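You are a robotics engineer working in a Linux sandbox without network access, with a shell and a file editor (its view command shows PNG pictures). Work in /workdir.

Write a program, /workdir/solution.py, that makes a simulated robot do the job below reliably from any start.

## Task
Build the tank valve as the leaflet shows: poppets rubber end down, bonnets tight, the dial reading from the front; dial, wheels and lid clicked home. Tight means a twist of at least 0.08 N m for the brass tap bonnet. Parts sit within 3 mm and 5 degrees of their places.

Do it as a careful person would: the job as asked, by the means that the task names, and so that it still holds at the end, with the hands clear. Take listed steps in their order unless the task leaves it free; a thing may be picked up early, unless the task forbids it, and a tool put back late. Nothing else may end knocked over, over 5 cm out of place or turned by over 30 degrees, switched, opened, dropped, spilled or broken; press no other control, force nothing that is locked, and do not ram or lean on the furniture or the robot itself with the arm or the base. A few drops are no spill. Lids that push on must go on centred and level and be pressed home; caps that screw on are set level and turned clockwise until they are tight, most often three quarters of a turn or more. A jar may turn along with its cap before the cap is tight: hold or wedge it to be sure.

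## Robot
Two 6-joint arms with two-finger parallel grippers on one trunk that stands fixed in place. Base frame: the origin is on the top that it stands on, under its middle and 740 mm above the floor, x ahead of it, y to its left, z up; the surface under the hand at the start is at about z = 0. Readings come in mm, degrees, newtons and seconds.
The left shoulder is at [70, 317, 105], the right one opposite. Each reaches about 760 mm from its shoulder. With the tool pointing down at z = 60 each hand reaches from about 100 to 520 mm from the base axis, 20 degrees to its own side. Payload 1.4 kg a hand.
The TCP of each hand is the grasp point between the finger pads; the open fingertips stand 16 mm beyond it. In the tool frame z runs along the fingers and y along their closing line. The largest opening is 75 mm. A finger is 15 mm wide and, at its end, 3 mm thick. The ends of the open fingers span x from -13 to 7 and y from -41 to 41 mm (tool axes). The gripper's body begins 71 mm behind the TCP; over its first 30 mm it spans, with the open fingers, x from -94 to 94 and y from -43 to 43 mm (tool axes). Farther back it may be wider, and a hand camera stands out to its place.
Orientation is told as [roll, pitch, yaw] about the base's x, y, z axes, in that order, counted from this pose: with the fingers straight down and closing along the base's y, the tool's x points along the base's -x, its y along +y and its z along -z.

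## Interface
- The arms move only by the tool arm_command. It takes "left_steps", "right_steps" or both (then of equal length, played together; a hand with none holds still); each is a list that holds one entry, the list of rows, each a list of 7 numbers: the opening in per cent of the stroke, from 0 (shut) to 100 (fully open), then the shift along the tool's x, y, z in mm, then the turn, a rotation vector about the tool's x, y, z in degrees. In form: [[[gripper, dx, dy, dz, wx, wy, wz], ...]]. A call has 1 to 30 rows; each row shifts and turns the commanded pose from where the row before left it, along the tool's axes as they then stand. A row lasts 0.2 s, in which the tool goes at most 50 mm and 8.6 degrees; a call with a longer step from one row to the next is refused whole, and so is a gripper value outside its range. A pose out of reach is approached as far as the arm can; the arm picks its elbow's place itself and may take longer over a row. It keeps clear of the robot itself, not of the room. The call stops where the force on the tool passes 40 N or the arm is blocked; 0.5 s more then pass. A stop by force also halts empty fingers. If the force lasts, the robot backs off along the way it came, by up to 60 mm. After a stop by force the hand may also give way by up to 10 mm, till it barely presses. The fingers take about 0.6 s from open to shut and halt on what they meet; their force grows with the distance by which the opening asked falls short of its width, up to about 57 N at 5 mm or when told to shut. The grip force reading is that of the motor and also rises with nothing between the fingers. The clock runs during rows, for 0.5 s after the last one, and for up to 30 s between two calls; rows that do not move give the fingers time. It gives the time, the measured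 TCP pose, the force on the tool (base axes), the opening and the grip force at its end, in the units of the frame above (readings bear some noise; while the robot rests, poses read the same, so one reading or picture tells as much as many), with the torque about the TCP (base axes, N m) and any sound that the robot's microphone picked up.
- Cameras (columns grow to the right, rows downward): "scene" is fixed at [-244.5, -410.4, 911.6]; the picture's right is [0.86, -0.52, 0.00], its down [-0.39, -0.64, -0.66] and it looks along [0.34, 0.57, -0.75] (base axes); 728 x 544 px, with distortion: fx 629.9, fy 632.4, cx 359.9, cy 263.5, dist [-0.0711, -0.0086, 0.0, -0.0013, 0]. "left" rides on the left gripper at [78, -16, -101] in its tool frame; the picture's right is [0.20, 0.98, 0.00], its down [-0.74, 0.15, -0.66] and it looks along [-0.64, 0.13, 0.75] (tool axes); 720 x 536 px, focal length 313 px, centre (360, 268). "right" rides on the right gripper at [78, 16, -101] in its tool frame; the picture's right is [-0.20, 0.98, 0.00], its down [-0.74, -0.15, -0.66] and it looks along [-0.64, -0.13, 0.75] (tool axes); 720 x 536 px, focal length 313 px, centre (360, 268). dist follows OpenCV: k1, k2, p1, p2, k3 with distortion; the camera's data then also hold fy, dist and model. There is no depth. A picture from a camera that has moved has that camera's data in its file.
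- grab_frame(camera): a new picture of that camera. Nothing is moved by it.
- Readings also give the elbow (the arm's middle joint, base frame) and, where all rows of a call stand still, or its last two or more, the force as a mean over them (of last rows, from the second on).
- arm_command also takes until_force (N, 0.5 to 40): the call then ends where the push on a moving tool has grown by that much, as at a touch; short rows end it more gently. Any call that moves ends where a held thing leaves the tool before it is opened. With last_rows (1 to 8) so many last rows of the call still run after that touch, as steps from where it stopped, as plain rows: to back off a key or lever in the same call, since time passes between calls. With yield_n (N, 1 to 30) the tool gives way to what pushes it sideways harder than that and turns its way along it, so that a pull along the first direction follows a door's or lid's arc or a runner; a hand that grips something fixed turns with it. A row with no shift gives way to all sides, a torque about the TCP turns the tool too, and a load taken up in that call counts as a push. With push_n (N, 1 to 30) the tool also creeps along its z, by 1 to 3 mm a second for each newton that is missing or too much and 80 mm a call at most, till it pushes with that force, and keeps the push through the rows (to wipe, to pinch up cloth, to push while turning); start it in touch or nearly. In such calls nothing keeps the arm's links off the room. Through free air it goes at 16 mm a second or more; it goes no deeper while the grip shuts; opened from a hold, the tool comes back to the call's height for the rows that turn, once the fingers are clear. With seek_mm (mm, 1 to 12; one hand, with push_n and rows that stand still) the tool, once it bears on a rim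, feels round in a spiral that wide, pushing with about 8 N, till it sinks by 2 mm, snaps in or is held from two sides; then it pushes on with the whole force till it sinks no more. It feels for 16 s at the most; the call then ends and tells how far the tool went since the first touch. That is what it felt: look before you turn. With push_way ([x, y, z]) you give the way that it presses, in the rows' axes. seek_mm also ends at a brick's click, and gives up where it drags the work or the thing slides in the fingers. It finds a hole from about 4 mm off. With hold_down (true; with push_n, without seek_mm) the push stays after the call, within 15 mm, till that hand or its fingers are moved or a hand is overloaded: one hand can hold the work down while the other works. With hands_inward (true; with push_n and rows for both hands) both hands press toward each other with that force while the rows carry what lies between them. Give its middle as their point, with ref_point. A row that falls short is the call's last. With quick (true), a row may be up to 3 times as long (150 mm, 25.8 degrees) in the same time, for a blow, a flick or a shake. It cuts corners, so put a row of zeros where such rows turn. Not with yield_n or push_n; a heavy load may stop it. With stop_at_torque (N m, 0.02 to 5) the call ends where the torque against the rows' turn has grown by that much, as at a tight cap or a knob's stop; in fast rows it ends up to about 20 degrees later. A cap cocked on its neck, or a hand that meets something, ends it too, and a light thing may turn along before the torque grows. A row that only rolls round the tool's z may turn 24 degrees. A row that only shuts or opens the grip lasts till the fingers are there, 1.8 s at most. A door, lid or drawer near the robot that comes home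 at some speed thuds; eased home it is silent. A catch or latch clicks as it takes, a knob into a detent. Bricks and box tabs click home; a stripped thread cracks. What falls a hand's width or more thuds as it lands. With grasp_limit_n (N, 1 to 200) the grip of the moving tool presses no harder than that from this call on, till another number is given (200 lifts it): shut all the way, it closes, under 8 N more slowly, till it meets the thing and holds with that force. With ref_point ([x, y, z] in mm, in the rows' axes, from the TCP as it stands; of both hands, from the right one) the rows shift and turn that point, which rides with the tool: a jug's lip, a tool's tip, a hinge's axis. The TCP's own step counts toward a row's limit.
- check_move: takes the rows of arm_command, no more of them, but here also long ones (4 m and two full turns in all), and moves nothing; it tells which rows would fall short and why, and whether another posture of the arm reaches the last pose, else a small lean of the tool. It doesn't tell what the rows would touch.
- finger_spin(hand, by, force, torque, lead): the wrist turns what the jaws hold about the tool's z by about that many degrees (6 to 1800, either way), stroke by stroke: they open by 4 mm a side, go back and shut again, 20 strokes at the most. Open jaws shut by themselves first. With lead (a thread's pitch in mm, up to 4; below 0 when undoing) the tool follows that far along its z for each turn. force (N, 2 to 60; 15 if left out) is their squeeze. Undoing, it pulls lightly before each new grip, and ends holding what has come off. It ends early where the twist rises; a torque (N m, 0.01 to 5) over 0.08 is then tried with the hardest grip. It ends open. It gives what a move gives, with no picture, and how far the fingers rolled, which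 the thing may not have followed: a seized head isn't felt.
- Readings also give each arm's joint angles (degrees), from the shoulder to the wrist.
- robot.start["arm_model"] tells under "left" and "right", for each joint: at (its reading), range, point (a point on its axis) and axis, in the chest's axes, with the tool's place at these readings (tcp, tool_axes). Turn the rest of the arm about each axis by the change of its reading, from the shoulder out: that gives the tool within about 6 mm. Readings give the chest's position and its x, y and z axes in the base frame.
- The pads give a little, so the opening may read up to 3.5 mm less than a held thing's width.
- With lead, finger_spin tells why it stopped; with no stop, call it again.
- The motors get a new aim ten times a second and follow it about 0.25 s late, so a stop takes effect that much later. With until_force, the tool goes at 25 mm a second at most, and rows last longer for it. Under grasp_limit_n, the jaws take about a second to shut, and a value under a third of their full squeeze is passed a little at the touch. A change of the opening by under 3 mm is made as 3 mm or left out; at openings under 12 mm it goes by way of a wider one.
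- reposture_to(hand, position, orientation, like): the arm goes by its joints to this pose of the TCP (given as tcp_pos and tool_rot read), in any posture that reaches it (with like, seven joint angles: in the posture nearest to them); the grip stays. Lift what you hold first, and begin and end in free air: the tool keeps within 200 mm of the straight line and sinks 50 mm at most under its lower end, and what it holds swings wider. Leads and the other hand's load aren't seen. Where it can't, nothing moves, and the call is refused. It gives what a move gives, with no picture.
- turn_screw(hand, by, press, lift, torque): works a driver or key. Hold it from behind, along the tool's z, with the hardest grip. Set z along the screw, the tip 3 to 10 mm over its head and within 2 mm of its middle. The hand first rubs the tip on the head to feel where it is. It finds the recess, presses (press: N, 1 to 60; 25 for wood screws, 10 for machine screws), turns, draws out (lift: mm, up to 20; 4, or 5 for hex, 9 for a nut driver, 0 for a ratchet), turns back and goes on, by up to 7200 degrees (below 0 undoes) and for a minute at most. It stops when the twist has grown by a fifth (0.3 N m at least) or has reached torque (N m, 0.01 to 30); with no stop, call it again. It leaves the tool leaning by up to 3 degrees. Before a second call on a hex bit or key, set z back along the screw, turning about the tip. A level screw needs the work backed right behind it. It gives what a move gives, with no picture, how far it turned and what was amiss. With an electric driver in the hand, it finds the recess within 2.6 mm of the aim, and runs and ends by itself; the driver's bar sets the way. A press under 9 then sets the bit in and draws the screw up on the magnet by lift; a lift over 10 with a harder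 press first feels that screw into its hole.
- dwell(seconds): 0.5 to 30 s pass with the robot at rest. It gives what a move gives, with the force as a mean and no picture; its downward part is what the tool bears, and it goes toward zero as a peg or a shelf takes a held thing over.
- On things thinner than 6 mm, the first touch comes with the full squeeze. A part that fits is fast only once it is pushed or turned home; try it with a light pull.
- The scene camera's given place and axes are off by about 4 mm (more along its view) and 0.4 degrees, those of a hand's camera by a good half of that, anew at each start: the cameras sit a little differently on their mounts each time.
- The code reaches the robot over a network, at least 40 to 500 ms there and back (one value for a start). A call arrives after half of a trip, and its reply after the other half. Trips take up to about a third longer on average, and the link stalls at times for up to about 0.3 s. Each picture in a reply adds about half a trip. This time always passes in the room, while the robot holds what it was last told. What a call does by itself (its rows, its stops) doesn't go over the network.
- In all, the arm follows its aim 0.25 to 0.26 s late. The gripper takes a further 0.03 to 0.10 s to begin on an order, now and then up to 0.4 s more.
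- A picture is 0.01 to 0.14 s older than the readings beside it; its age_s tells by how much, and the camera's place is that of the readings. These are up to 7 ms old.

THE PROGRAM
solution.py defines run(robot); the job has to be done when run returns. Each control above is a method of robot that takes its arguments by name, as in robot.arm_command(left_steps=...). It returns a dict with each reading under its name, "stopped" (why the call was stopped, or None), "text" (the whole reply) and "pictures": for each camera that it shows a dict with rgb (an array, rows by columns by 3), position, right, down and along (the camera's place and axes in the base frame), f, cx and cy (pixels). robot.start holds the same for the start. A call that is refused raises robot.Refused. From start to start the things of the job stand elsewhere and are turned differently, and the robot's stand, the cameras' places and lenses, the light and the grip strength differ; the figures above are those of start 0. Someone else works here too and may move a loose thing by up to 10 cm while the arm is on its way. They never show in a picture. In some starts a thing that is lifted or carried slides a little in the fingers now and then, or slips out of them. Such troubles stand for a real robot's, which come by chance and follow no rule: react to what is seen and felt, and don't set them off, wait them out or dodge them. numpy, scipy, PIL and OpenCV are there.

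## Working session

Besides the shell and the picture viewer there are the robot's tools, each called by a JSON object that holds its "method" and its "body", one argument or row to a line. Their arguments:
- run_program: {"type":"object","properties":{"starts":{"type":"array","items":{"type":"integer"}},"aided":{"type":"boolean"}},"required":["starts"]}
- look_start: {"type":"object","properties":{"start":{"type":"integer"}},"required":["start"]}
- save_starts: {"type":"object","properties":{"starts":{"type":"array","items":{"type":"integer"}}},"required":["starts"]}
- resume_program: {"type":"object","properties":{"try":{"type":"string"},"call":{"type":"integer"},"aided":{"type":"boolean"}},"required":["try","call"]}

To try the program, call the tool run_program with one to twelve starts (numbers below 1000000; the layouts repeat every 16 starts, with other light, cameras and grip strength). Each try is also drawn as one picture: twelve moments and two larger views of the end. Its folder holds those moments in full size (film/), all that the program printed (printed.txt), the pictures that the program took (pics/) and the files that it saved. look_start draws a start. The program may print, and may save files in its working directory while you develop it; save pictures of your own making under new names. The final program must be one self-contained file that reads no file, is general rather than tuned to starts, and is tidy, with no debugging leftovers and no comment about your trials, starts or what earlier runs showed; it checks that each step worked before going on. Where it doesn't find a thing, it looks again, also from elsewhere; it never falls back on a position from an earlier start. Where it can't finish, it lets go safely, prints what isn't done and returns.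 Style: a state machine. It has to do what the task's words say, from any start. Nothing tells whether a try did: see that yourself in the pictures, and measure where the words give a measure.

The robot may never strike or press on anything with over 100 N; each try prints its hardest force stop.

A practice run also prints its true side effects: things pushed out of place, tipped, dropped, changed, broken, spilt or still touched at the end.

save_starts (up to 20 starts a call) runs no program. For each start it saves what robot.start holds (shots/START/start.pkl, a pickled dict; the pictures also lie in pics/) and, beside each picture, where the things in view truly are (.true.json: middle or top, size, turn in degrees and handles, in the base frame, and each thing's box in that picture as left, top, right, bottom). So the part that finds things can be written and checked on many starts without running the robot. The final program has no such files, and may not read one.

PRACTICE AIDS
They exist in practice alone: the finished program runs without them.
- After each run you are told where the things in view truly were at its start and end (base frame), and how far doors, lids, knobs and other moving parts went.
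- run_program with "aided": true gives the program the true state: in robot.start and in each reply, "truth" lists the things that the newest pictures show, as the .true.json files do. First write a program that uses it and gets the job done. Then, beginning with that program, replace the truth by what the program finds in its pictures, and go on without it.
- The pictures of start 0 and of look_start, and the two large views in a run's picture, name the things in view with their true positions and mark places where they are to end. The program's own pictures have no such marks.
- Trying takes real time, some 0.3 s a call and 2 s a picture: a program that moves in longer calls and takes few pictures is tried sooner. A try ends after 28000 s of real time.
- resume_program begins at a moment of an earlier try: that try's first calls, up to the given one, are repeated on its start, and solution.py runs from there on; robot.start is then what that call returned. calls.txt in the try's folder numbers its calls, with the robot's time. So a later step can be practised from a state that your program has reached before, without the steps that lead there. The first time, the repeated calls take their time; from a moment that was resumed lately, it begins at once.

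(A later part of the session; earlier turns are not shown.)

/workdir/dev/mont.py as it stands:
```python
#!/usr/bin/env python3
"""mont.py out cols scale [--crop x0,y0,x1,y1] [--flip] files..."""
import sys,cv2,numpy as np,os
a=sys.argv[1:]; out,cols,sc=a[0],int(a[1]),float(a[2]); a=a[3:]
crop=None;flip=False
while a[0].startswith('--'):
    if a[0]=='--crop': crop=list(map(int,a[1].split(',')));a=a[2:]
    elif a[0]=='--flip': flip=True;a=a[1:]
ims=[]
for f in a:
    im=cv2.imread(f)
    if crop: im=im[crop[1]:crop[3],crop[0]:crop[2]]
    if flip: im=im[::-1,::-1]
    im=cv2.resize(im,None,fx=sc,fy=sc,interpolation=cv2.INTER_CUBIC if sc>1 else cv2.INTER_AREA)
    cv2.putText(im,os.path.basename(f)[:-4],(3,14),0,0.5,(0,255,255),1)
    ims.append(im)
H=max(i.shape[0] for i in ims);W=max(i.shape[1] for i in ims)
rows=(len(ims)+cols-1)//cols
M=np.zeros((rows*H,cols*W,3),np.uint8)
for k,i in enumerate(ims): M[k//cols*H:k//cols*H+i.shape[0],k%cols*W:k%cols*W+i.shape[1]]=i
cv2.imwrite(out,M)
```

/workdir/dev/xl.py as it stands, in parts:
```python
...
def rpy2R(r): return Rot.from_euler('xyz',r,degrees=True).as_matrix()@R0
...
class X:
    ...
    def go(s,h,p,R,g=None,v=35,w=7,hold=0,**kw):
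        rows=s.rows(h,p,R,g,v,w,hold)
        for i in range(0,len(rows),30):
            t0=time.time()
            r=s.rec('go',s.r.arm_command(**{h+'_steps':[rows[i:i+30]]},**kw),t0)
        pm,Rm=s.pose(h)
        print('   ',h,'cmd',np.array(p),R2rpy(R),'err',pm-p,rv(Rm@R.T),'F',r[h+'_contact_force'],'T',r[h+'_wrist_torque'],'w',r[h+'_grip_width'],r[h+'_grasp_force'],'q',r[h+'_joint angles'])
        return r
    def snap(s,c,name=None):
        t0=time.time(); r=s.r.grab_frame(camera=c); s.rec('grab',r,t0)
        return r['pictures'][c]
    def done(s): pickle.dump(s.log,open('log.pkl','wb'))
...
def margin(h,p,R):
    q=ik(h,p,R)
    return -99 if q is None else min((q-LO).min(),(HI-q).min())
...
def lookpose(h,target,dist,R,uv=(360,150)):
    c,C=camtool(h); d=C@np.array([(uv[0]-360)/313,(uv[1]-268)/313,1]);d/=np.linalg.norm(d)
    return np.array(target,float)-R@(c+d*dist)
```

View /workdir/v/a.png

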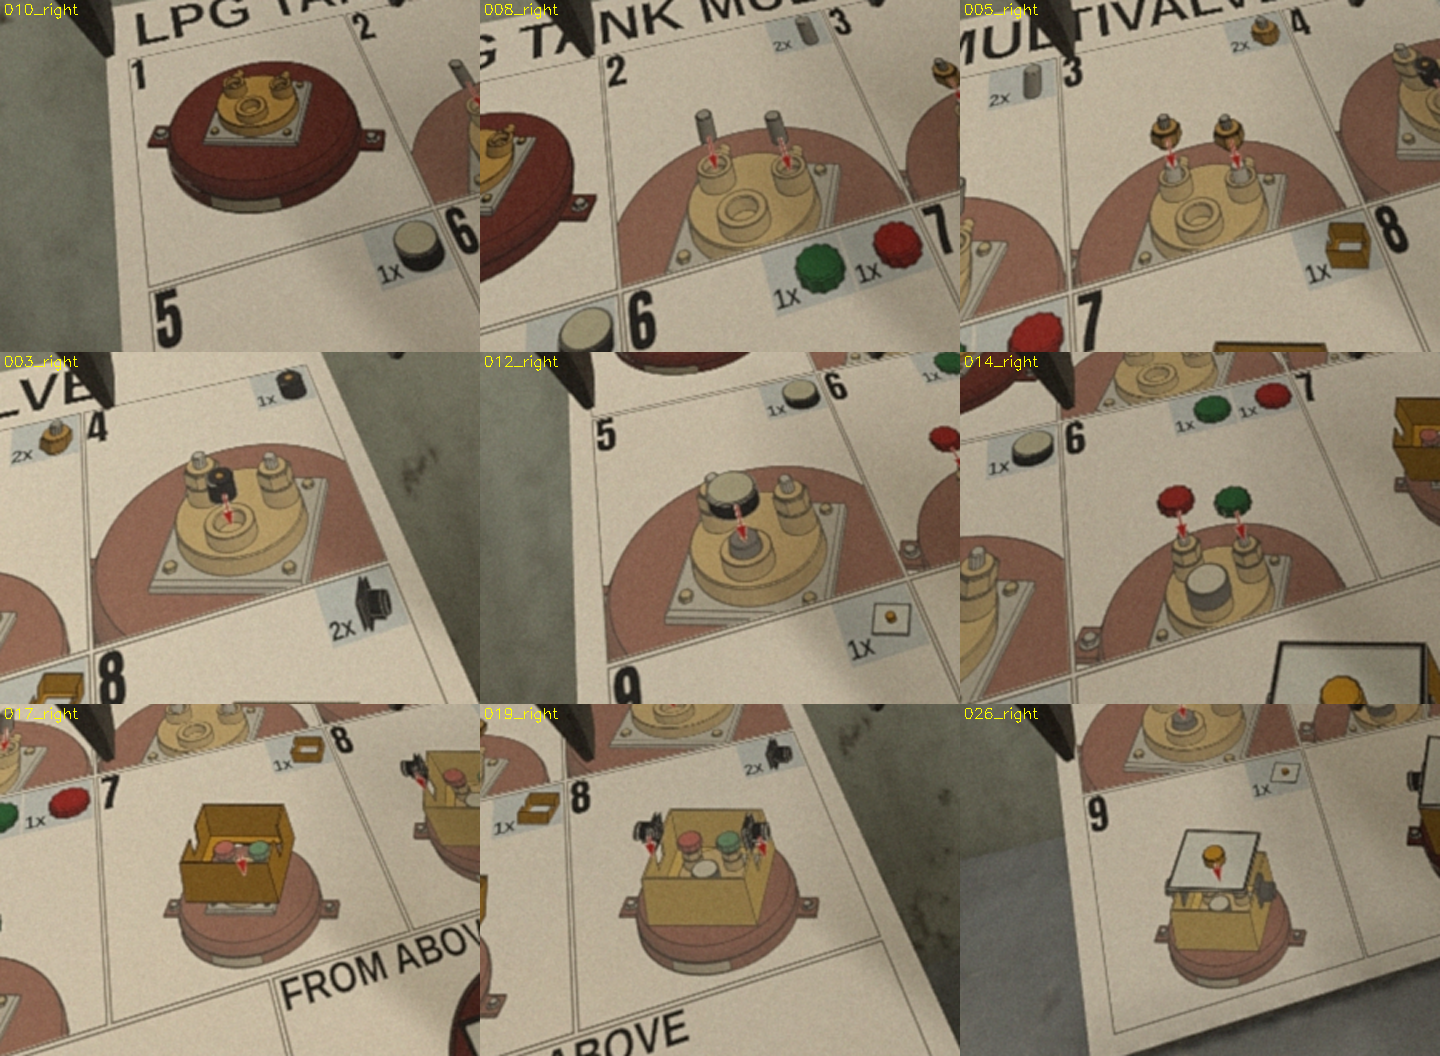

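View /workdir/v/b.png

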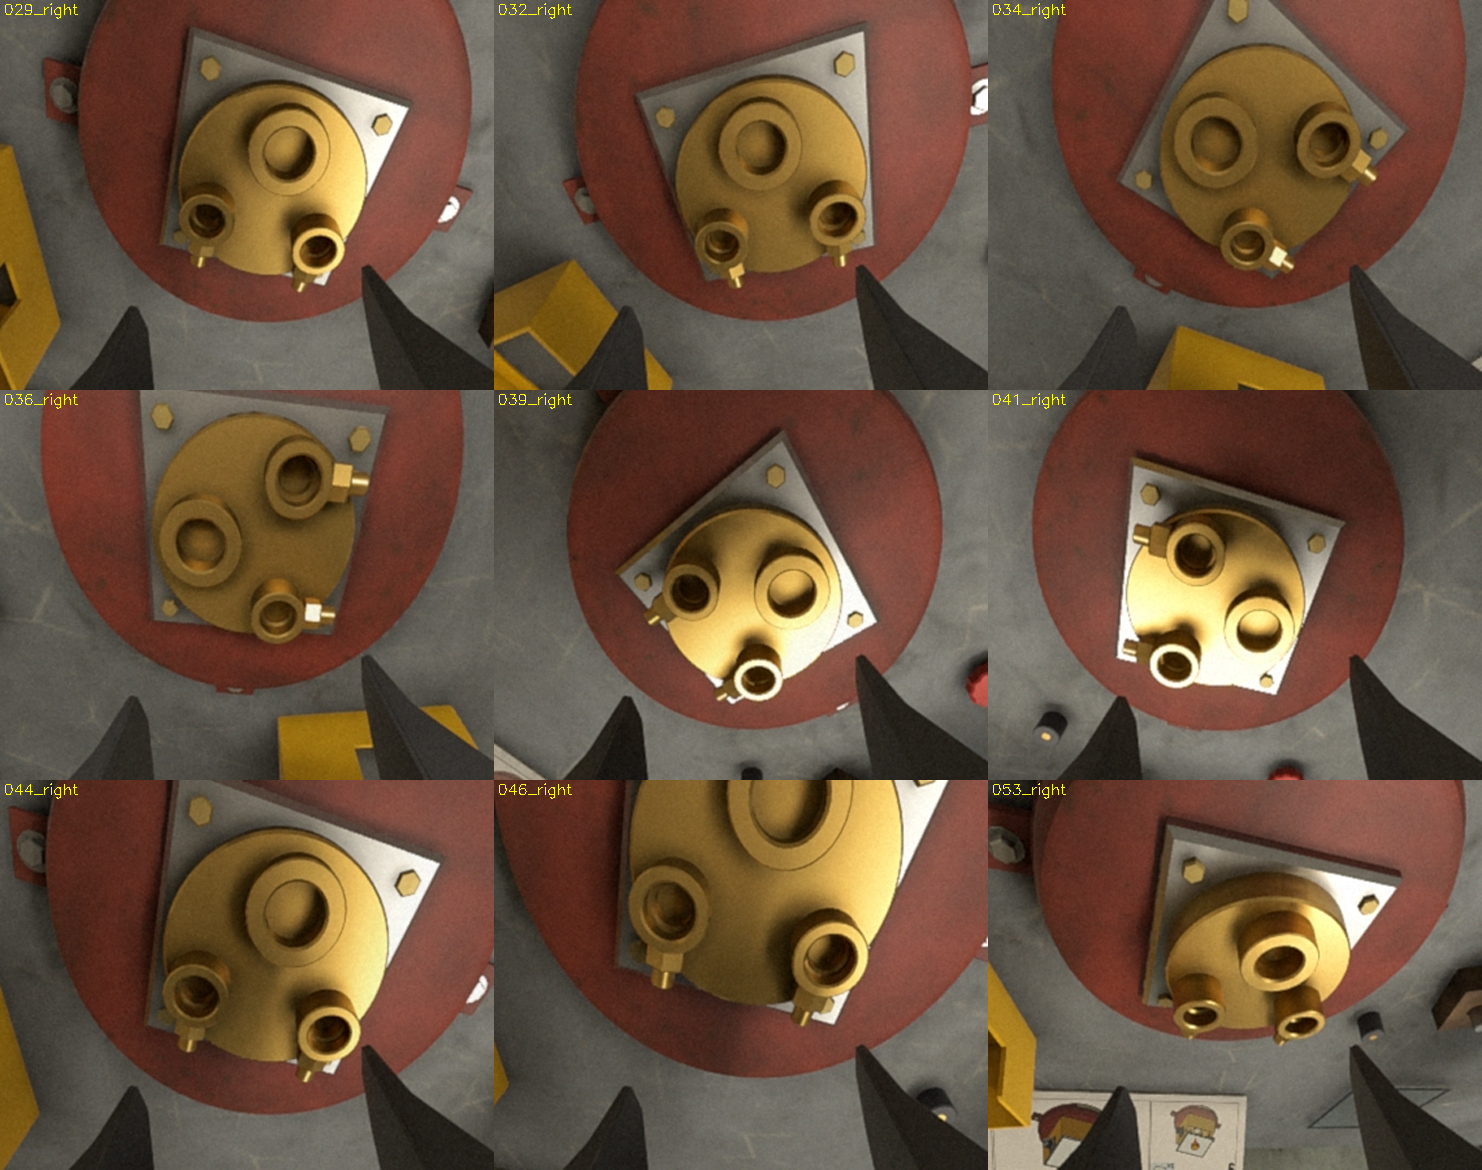

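```bash
cd /workdir; P=runs/005_start4/pics; dev/mont.py v/a.png 5 2.1 --crop 290,90,430,250 $P/{058,060,062,065,067}_right.png $P/{074,077,079,082,084,087,089,091}_left.png  $P/095_left.png; dev/mont.py v/b.png 2 1.0 $P/095_left.png $P/070_right.png $P/023_right.png $P/099_left.png
```

```text
(no output)
```

View /workdir/v/a.png

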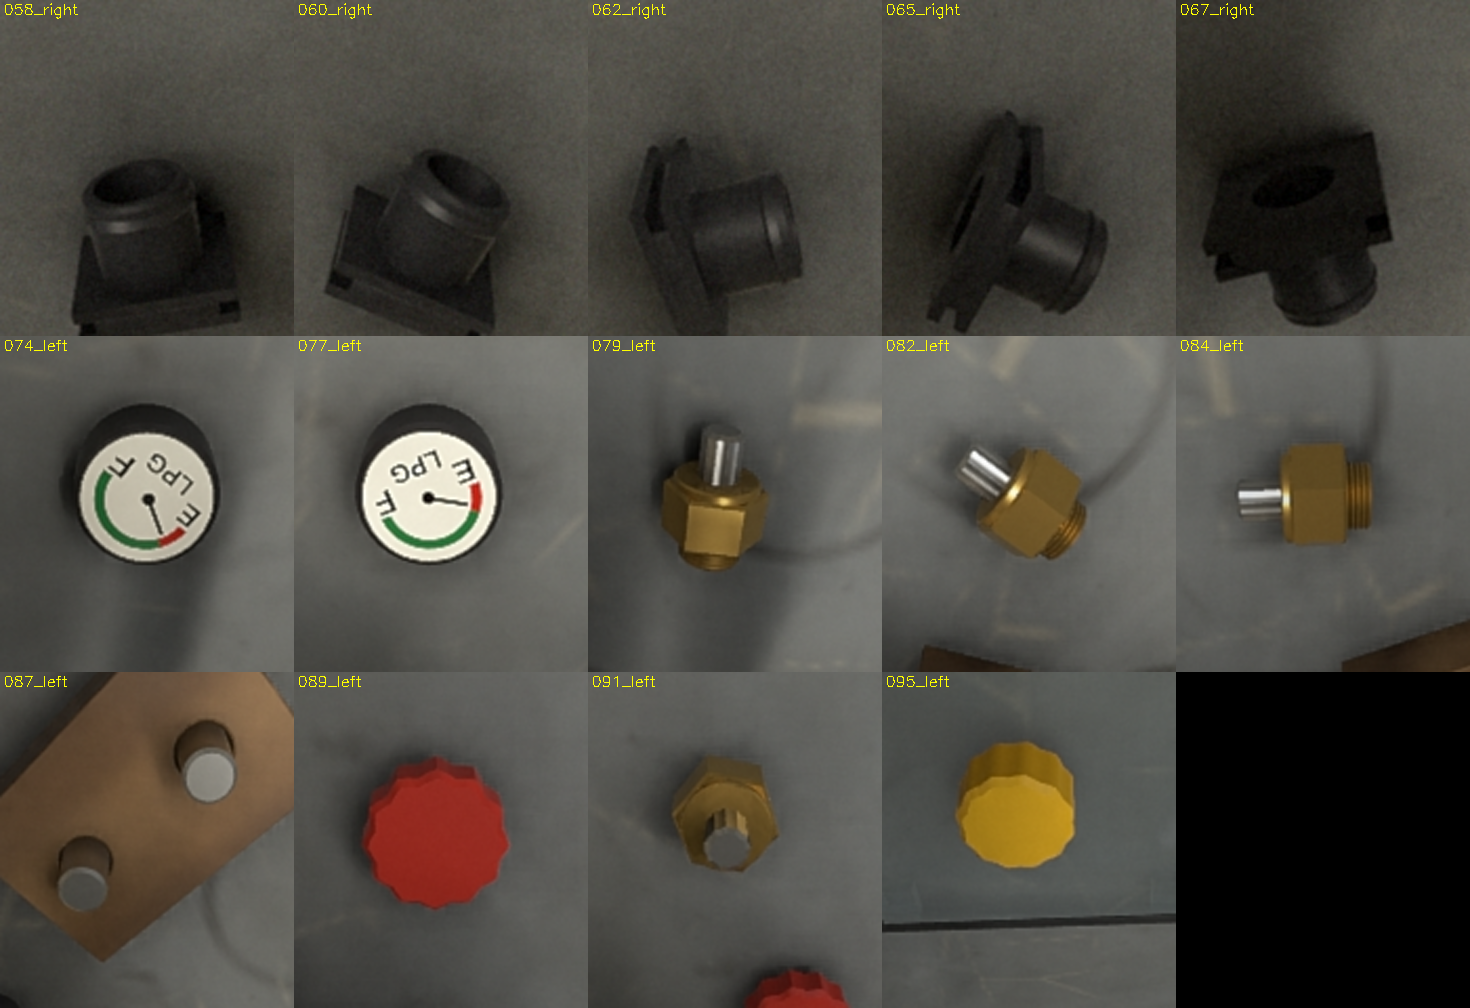

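View /workdir/v/b.png

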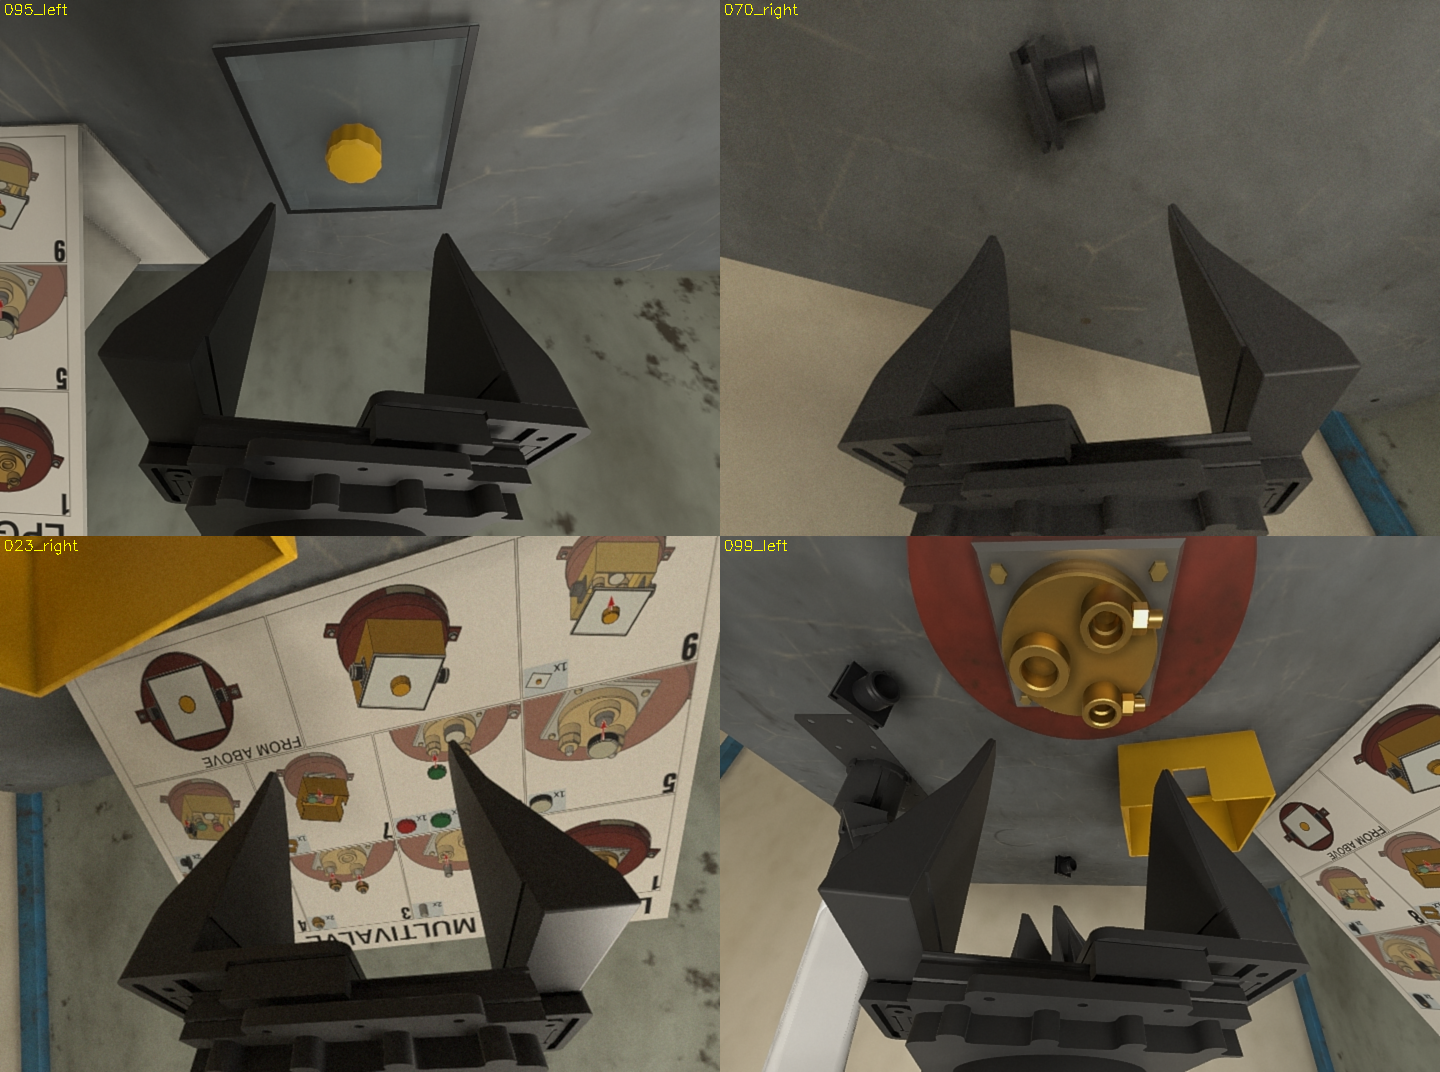

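```bash
cd /workdir && cat > dev/e3.py <<'EOF'
def run(robot):
    x=X(robot)
    def view(h,target,dist,rpy,uv=(360,150),tag=''):
        R=rpy2R(rpy); p=lookpose(h,target,dist,R,uv)
        m=margin(h,p,R)
        if m<0: print('SKIP',tag,p,m); return
        x.go(h,p,R,hold=1); x.snap(h); print('PIC',len(x.log),tag)
    # start 8: valve (305,-15); right gripper hovers, left looks at it from the side
    x.go('right',[330,-200,150],rpy2R([0,0,0]))
    x.go('left',[350,200,250],rpy2R([0,-50,-45]))
    for yaw in (0,90,-80):
        x.go('right',[300,-170,150],rpy2R([0,0,yaw]))
        view('left',[320,-170,220],330,[0,-75,-80],(355,120),'grip%d'%yaw)
        x.snap('scene')
    x.go('right',[300,-170,150],rpy2R([0,0,0]),g=0,hold=5)
    x.snap('left');x.snap('right')
    x.go('right',[300,-170,150],rpy2R([0,0,90]),g=0,hold=1)
    x.snap('left')
    for g in (16,30,45,70,100):
        x.go('right',[300,-170,150],rpy2R([0,0,90]),g=g,hold=4); x.snap('right')
    x.go('right',[330,-330,150],rpy2R([0,0,0]))
    view('right',[422,-243,50],220,[0,-10,0],(360,130),'housing')
    view('right',[422,-243,50],220,[0,-10,50],(360,130),'housing')
    view('right',[422,-243,50],220,[0,-10,-30],(360,130),'housing')
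    x.go('right',[330,-430,150],rpy2R([0,0,0]))
    x.go('left',[300,130,150],rpy2R([0,-40,-60]))
    view('left',[305,-15,50],260,[0,-50,-50],(355,130),'side')
    view('left',[305,-15,50],260,[0,-40,-70],(355,130),'side')
    x.done()
EOF
cat dev/xl.py dev/e3.py > solution.py
```

```text
(no output)
```

{"method": "run_program", "body": {
  "starts": [8],
  "aided": true
}}

```text
start 8: the program ran to its end; ended at 56 s after 42 calls; force stops 0; side effects: none; picture: runs/006_start8/film.png
truly, at the start (base frame, mm): tap poppet middle [304.0, 209.0, 24.0], turned -58.0 degrees; gauge magnet rotor middle [447.0, 79.0, 10.0], turned -122.0 degrees; yellow valve housing middle [422.0, -243.0, 38.0], turned 71.0 degrees; vent hose stub middle [294.0, -362.0, 19.0], turned -177.0 degrees; vent hose stub middle [158.0, -210.0, 19.0], turned -14.0 degrees; red hand wheel middle [160.0, 91.0, 8.0], turned 33.0 degrees; brass tap bonnet middle [172.0, 406.0, 11.0], turned -15.0 degrees; green hand wheel middle [463.0, 196.0, 8.0], turned 21.0 degrees; level dial middle [382.0, 410.0, 8.0], turned 67.0 degrees; clear housing lid middle [519.0, 334.0, 14.0], turned 18.0 degrees; small drilled block middle [315.0, 192.0, 11.0], turned -58.0 degrees; tank valve leaflet middle [662.0, -111.0, 133.0], turned -92.0 degrees
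truly, at the end (base frame, mm): tap poppet middle [304.0, 209.0, 24.0], turned -58.0 degrees; tap poppet middle [239.0, 108.0, 14.0], turned -70.0 degrees; gauge magnet rotor middle [447.0, 79.0, 10.0], turned -122.0 degrees; yellow valve housing middle [422.0, -243.0, 38.0], turned 71.0 degrees; vent hose stub middle [294.0, -362.0, 19.0], turned -177.0 degrees; vent hose stub middle [158.0, -210.0, 19.0], turned -14.0 degrees; brass tap bonnet middle [180.0, 203.0, 16.0], turned -97.0 degrees; brass tap bonnet middle [172.0, 406.0, 11.0], turned -15.0 degrees; green hand wheel middle [463.0, 196.0, 8.0], turned 21.0 degrees; level dial middle [382.0, 410.0, 8.0], turned 67.0 degrees; clear housing lid middle [519.0, 334.0, 14.0], turned 18.0 degrees; small drilled block middle [315.0, 192.0, 11.0], turned -58.0 degrees; tank valve leaflet middle [662.0, -111.0, 133.0], turned -92.0 degrees
opped None
go wall 0.50 clock 37.3 pics [] stopped None
    right cmd [ 300 -170  150] [ 0.  0. 90.] err [ 0.  -1.3  0. ] [ 0.1  0.2 -0.3] F [0.6, 0.4, 0.0] T [-0.01, -0.01, -0.02] w 75.0 0.0 q [35.6, 5.5, 0.0, 93.1, 81.5, 89.8, -54.1]
grab wall 0.47 clock None pics ['right'] stopped None
go wall 1.07 clock 40.8 pics [] stopped None
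    right cmd [ 330 -330  150] [0. 0. 0.] err [-0.6 -0.1 -0.1] [ 0.  -0.1  0. ] F [0.4, -0.5, 0.9] T [0.0, 0.03, -0.02] w 75.0 0.1 q [-5.4, 9.5, 0.0, 88.6, 81.8, 90.0, -5.5]
go wall 0.70 clock 42.4 pics [] stopped None
    right cmd [ 416.83 -245.95  159.85] [  0. -10.   0.] err [-1.33 -0.45 -0.15] [0.39 0.2  0.37] F [-0.6, 0.2, -0.5] T [0.01, 0.03, 0.0] w 75.0 0.1 q [8.1, 21.1, 0.0, 70.6, 78.5, 90.9, 7.7]
grab wall 0.46 clock None pics ['right'] stopped None
PIC 32 housing
go wall 0.74 clock 45.0 pics [] stopped None
    right cmd [ 420.94 -248.85  159.85] [ -0. -10.  50.] err [-0.24 -0.75  0.35] [ 0.03 -0.28  0.06] F [-0.3, -0.4, 0.0] T [-0.02, -0.01, -0.03] w 75.0 0.1 q [9.4, 21.7, 0.0, 69.5, 80.9, 83.5, -40.2]
grab wall 0.77 clock None pics ['right'] stopped None
PIC 34 housing
go wall 0.90 clock 48.5 pics [] stopped None
    right cmd [ 416.05 -242.97  159.85] [  0. -10. -30.] err [-0.05  0.07 -0.85] [ 0.04 -0.14  0.22] F [1.2, 0.2, 0.6] T [-0.02, -0.01, 0.04] w 75.0 0.0 q [7.7, 21.0, 0.0, 70.8, 80.1, 96.0, 37.0]
grab wall 0.65 clock None pics ['right'] stopped None
PIC 36 housing
go wall 0.55 clock 50.5 pics [] stopped None
    right cmd [ 330 -430  150] [0. 0. 0.] err [-0.2  0.3 -0.5] [0.  0.2 0. ] F [-1.9, 0.3, -0.9] T [0.01, 0.01, -0.02] w 75.0 0.1 q [-22.4, 15.3, 0.0, 81.6, 83.2, 90.1, -22.4]
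go wall 0.52 clock 52.3 pics [] stopped None
    left cmd [300 130 150] [  0. -40. -60.] err [ 0.2 -0.7 -0.2] [-0.11 -0.41 -0.14] F [-0.8, -0.3, -1.2] T [0.0, -0.05, 0.01] w 75.0 0.0 q [27.8, -19.1, 0.0, 120.4, 42.9, 70.0, -25.9]
go wall 0.40 clock 53.8 pics [] stopped None
    left cmd [236.44  73.39 145.86] [ -0. -50. -50.] err [0.46 0.71 0.04] [-0.05  0.21 -0.43] F [-1.0, -0.1, -0.2] T [0.04, 0.01, 0.02] w 75.0 0.1 q [52.6, -32.2, 0.0, 134.7, 27.6, 91.5, 1.5]
grab wall 0.67 clock None pics ['left'] stopped None
PIC 40 side
go wall 0.44 clock 55.6 pics [] stopped None
    left cmd [277.08  74.27 163.81] [ -0. -40. -70.] err [ 0.72 -0.57 -0.11] [-0.32 -0.28  0.23] F [-0.9, -0.2, -1.2] T [-0.01, 0.02, -0.01] w 75.0 0.0 q [39.3, -14.9, 0.0, 114.5, 44.1, 70.9, -24.3]
grab wall 0.42 clock None pics ['left'] stopped None
PIC 42 side
```

```bash
cd /workdir; d=$(ls -d runs/* | tail -1); echo $d; grep -E "PIC|SKIP" $d/printed.txt | tr '\n' ';'; ls $d/pics/*.png | xargs -n1 basename | tr '\n' ' '; grep " w " $d/printed.txt | sed 's/.* w /w /' | cut -c1-14 | tr '\n' ';'
```

```text
runs/006_start8
PIC 5 grip0;PIC 9 grip90;PIC 13 grip-80;PIC 32 housing;PIC 34 housing;PIC 36 housing;PIC 40 side;PIC 42 side;000_left.png 000_right.png 000_scene.png 006_left.png 007_scene.png 010_left.png 011_scene.png 015_left.png 016_scene.png 018_left.png 019_right.png 022_left.png 024_right.png 026_right.png 029_right.png 031_right.png 033_right.png 037_right.png 039_right.png 042_right.png 047_left.png 049_left.png w 75.0 0.0 q [;w 75.0 0.0 q [;w 75.0 0.1 q [;w 75.0 0.1 q [;w 75.0 0.0 q [;w 75.0 0.0 q [;w 75.0 0.1 q [;w 75.0 0.0 q [;w 0.0 43.6 q [;w 0.0 43.2 q [;w 12.0 0.1 q [;w 22.0 0.1 q [;w 34.0 0.1 q [;w 52.1 0.1 q [;w 75.0 0.0 q [;w 75.0 0.1 q [;w 75.0 0.1 q [;w 75.0 0.1 q [;w 75.0 0.0 q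 [;w 75.0 0.1 q [;w 75.0 0.0 q [;w 75.0 0.1 q [;w 75.0 0.0 q [;
```

```bash
cd /workdir; P=runs/006_start8/pics; dev/mont.py v/a.png 3 1.6 --crop 210,0,510,260 --flip $P/{006,010,015,018,022,047}_left.png; dev/mont.py v/b.png 3 0.7 $P/{019,026,031,037,039,042}_right.png
```

```text
(no output)
```

View /workdir/v/a.png

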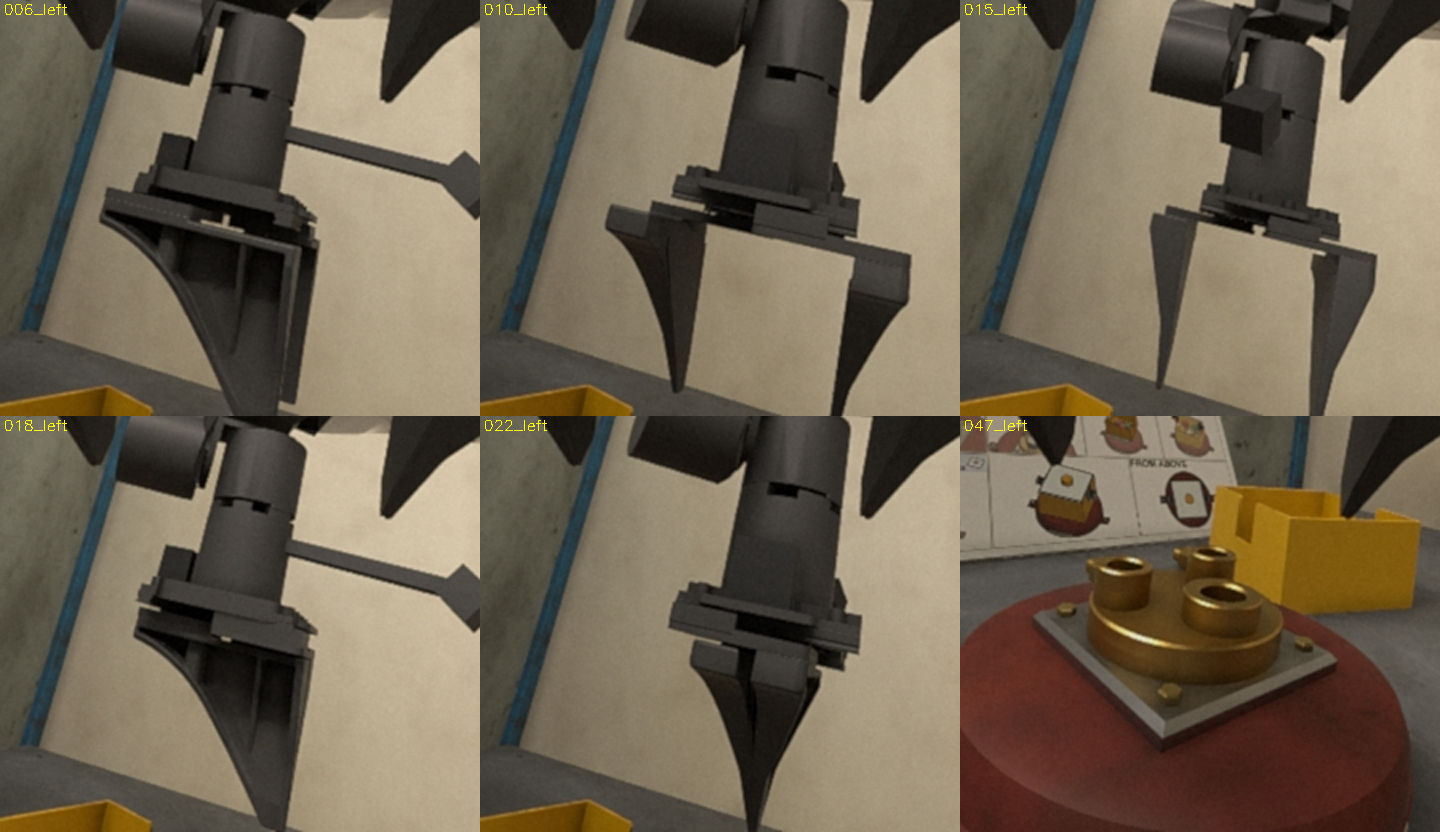

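View /workdir/v/b.png

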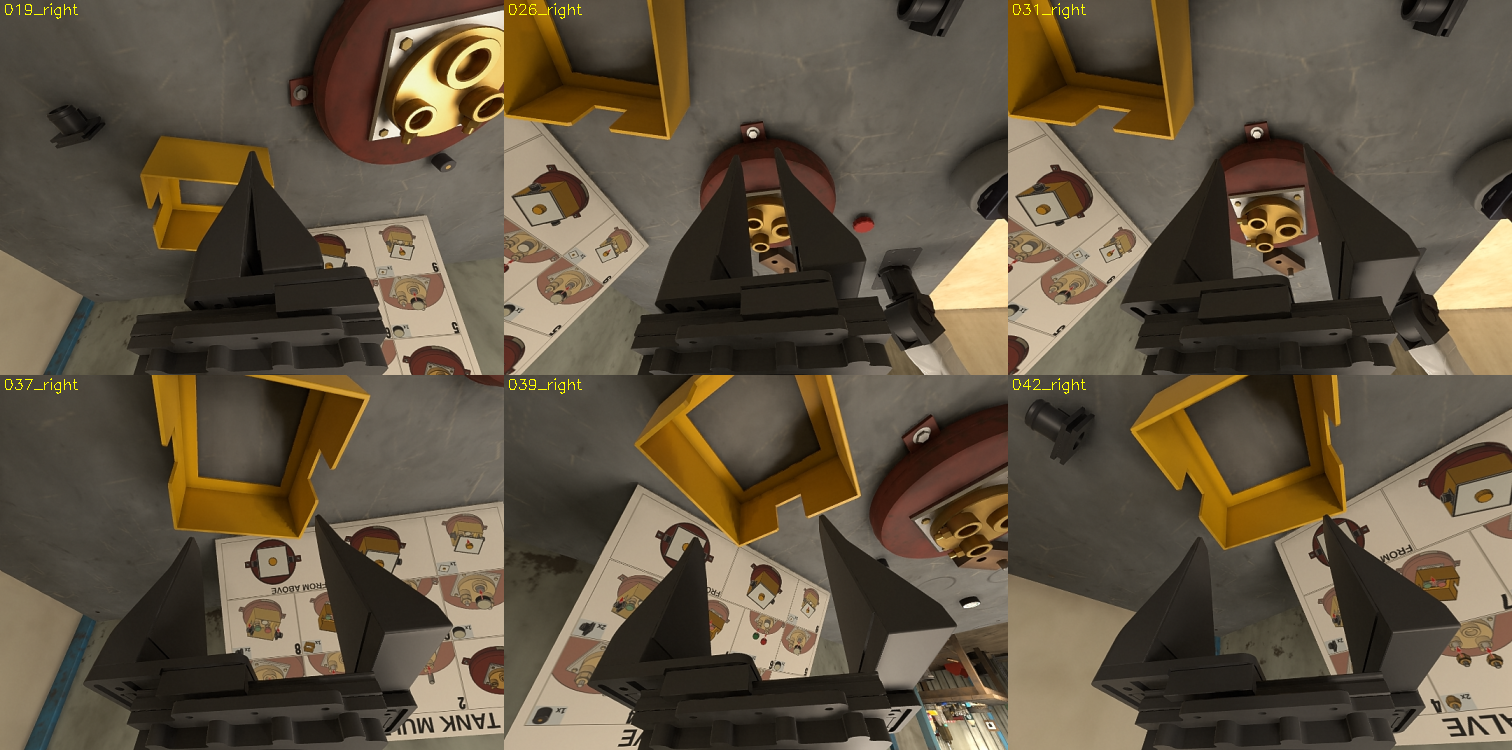

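```bash
cd /workdir
cat > dev/vis0.py <<'EOF'
import json, numpy as np, cv2
from scipy.spatial.transform import Rotation as Rot
np.set_printoptions(precision=2, suppress=True, linewidth=200)
def loadpic(f):
    d=json.load(open(f[:-4]+'.json')); d['rgb']=cv2.imread(f)[...,::-1].copy(); return d
def frame(p=(0,0,0),R=None):
    T=np.eye(4); T[:3,3]=p
    if R is not None: T[:3,:3]=R
    return T
def turn(v): return Rot.from_rotvec(v,degrees=True).as_matrix()
def inv(T): return frame(-T[:3,:3].T@T[:3,3],T[:3,:3].T)
def app(T,P): return np.asarray(P)@T[:3,:3].T+T[:3,3]
def twist(d): return frame(d[:3],turn(d[3:]))
def untwist(T): return np.r_[T[:3,3],Rot.from_matrix(T[:3,:3]).as_rotvec(degrees=True)]
def camT(p):
    U,_,V=np.linalg.svd(np.c_[p['right'],p['down'],p['along']]); return frame(p['position'],U@V)
def proj(P): return P[...,:2]/P[...,2:]*313+[360,268]
EOF
P=runs/005_start4/pics; dev/mont.py v/a.png 1 4.5 --crop 240,0,540,240 $P/044_right.png
```

```text
(no output)
```

View /workdir/v/a.png

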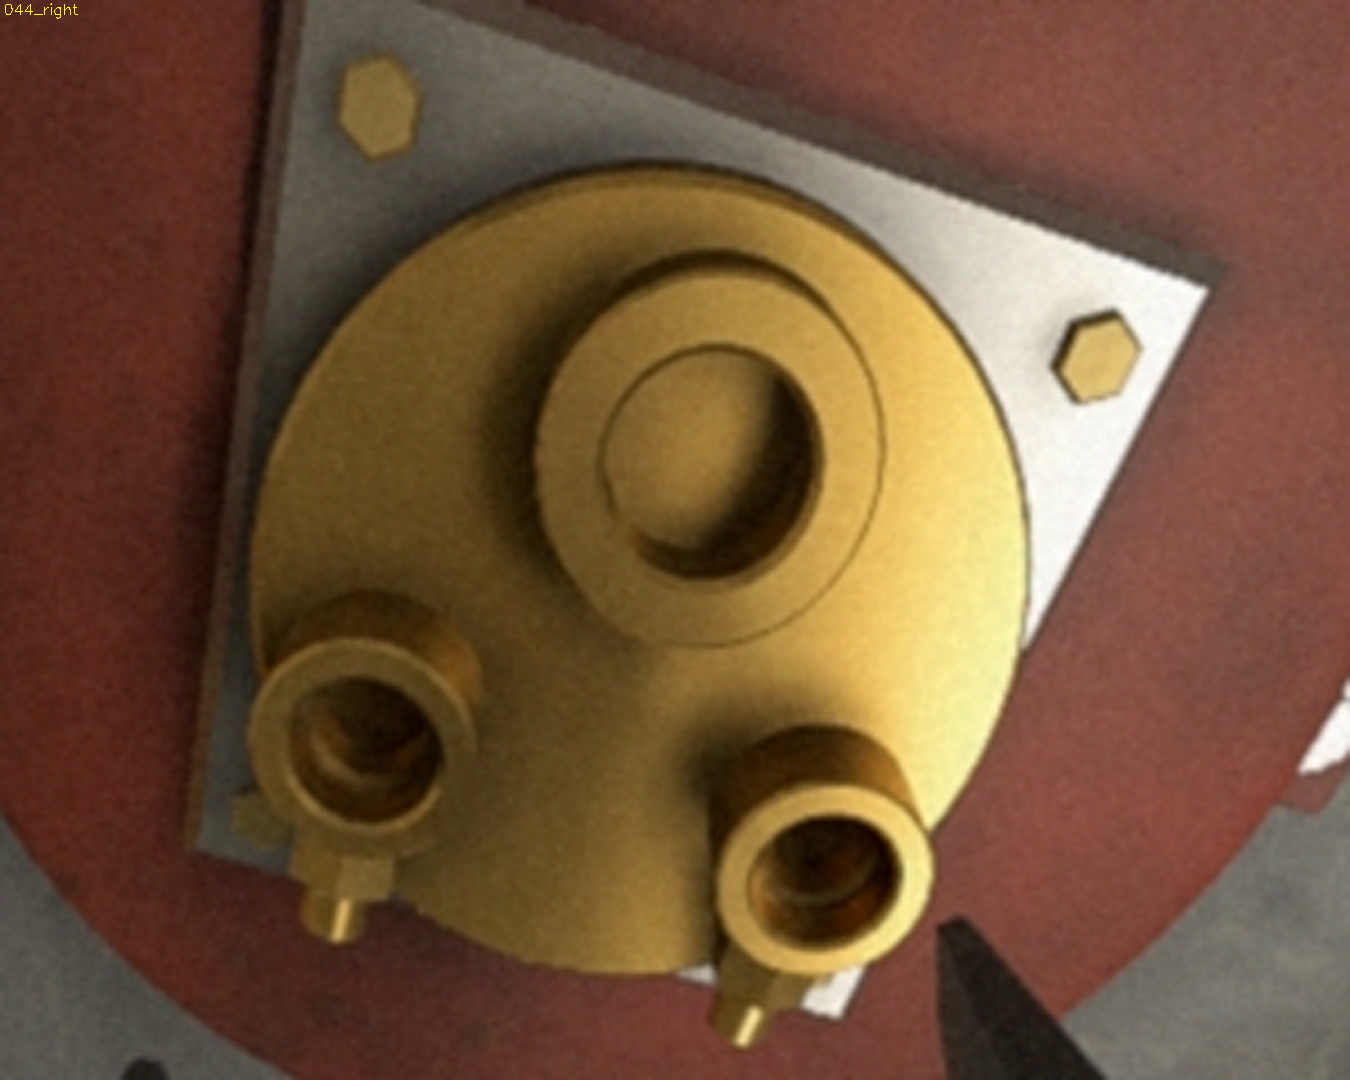

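```bash
cd /workdir && cat > dev/ba0.py <<'EOF'
from vis0 import *
from scipy.optimize import least_squares
import pickle
obs={'029':((0,0),dict(FR=(190,31),FL=(408,107),BR=(163,243),BL=(320,286),bFR=(211,68),bFL=(382,124),g=(289,154),tR=(205,217),tL=(317,250))),
'032':((494,0),dict(FR=(640,97),FL=(866,36),BR=(707,279),BL=(873,245),bFR=(665,117),bFL=(844,65),g=(760,147),tR=(719,243),tL=(836,217))),
'034':((988,0),dict(FR=(1121,182),BL=(1403,130),bFR=(1143,180),bFL=(1238,10),bBL=(1379,138),g=(1215,144),tR=(1246,243),tL=(1327,144))),
'036':((0,390),dict(FR=(154,619),BR=(331,633),BL=(387,412),bFR=(169,608),bFL=(162,416),bBL=(360,438),g=(200,543),tR=(276,613),tL=(298,477))),
'039':((494,390),dict(FR=(783,434),FL=(875,622),BR=(621,573),bFR=(776,476),bFL=(855,619),bBR=(642,582),g=(792,592),tR=(689,591),tL=(758,679))),
'041':((988,390),dict(FR=(1341,524),FL=(1275,694),BR=(1135,459),BL=(1117,657),bFR=(1316,544),bFL=(1267,681),bBR=(1150,494),g=(1259,629),tR=(1195,552),tL=(1174,664))),
'044':((0,780),dict(FL=(440,864),BR=(147,1023),BL=(334,1074),bFR=(200,810),bFL=(407,883),g=(295,913),tR=(195,993),tL=(329,1033))),
'053':((988,780),dict(FR=(1170,826),FL=(1400,877),BR=(1146,1002),bFR=(1193,870),bFL=(1369,905),g=(1277,960),tR=(1198,1014),tL=(1301,1024)))}
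ks=list(obs); T0=[camT(loadpic(f'runs/005_start4/pics/{k}_right.png')) for k in ks]
def pts(g):
    a,b,zb,gx,gz,tx,ty,tz=g; d={}
    for n,sx,sy in [('FR',-1,-1),('FL',-1,1),('BR',1,-1),('BL',1,1)]:
        d[n]=(sx*a,sy*a,0); d['b'+n]=(sx*b,sy*b,zb)
    d['g']=(gx,0,gz);d['tR']=(tx,-ty,tz);d['tL']=(tx,ty,tz);return d
def res(x):
    d=pts(x[:8]); V=twist(x[8:14]); r=[]
    for i,k in enumerate(ks):
        e=x[14+6*i:20+6*i]; C=T0[i]@twist(e); o,P=obs[k]
        for n,u in P.items():
            r+=list((proj(app(inv(C)@V,d[n]))-((np.array(u)-o+.5)/1.3-.5+[170,0]))/0.6)
        r+=list(e/[5,5,5,3,3,3])
    return np.array(r)
x=np.r_[48,40,3,-20,25,20,25,30,310,-112,45,0,0,0,np.zeros(6*len(ks))]
s=least_squares(res,x,loss='soft_l1');x=s.x
print(x[:14],np.sqrt(np.mean(s.fun**2)));print(x[14:].reshape(-1,6))
pickle.dump({k:inv(T0[i]@twist(x[14+6*i:20+6*i]))@twist(x[8:14]) for i,k in enumerate(ks)},open('dev/ba0.pkl','wb'))
EOF
python3 dev/ba0.py
```

```text
[ 50.19  40.43   6.21 -23.02  27.9   14.3   28.27  31.76 313.1  -96.29  41.22   1.36   0.46   3.58] 1.3456946159381868
[[ 0.74  0.35  0.84  0.34  0.68 -0.78]
 [ 2.58  0.9  -0.33  0.4   0.15 -0.99]
 [ 0.94  0.23 -0.81  0.08  0.36 -0.36]
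 [ 2.54  3.23  3.38  0.84  0.17 -0.32]
 [ 1.26 -1.43 -0.07  0.03  0.05 -0.66]
 [ 6.12  0.67 -1.47  0.71 -0.69 -0.97]
 [ 4.59  0.81  1.58  0.65  0.04 -0.94]
 [-2.49 -0.91 -0.54  0.84  0.18  1.22]]
```

```bash
cd /workdir && cat > dev/ba1.py <<'EOF'
from vis0 import *
from scipy.optimize import least_squares
import pickle,sys
G=pickle.load(open('dev/ba0.pkl','rb'))
pics={k:loadpic(f'runs/005_start4/pics/{k}_right.png') for k in G}
# side view from run 6 (hand-picked)
u=np.array([(1163,732),(1335,660),(1035,617),(1222,595),(1124,566),(1210,553),(1169,690),(1303,642),(1066,607)],float)-[960,416]
u=np.array([510,260])-1-((u+.5)/1.6-.5)
P=np.array([(-50,50,0),(-50,-50,0),(50,50,0),(-23,0,28),(14.3,28,32),(14.3,-28,32),(-40,40,6),(-40,-40,6),(40,40,6)],float)
ok,r,t=cv2.solvePnP(P,u,np.array([[313,0,360],[0,313,268],[0,0,1.]]),None,flags=cv2.SOLVEPNP_SQPNP)
G['side']=frame(t[:,0],cv2.Rodrigues(r)[0]); pics['side']=loadpic('runs/006_start8/pics/047_left.png')
pickle.dump(G,open('dev/ba1.pkl','wb'))
def circ(x,y,z,r,n=200):
    a=np.linspace(0,2*np.pi,n); return np.c_[x+r*np.cos(a),y+r*np.sin(a),z+0*a]
def sq(a,z): return np.array([(a,a,z),(a,-a,z),(-a,-a,z),(-a,a,z),(a,a,z)],float)
def draw(k,curves,crop,sc):
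    im=cv2.resize(pics[k]['rgb'][crop[1]:crop[3],crop[0]:crop[2],::-1],None,fx=sc,fy=sc,interpolation=cv2.INTER_CUBIC)
    im=(255*(im/255.)**0.75).astype(np.uint8)
    for c in curves:
        u=(proj(app(G[k],c))-crop[:2]+.5)*sc-.5
        cv2.polylines(im,[np.round(u*16).astype(np.int32)],False,(255,255,0),1,cv2.LINE_AA,4)
    return im
if __name__=='__main__':
    cur=[sq(50,0),sq(50,-6),circ(0,0,16,43),circ(0,0,0,43),circ(-23,0,28,17),circ(-23,0,28,10.5),circ(14.3,28,32,12),circ(14.3,28,32,8),circ(14.3,-28,32,12),circ(14.3,-28,32,8),circ(0,0,-6,100),circ(0,0,-16,110),circ(0,0,-46,110)]
    a=draw('side',cur,(190,0,540,190),4)[::-1,::-1]
    cv2.imwrite('v/a.png',a)
EOF
python3 dev/ba1.py
```

```text
(no output)
```

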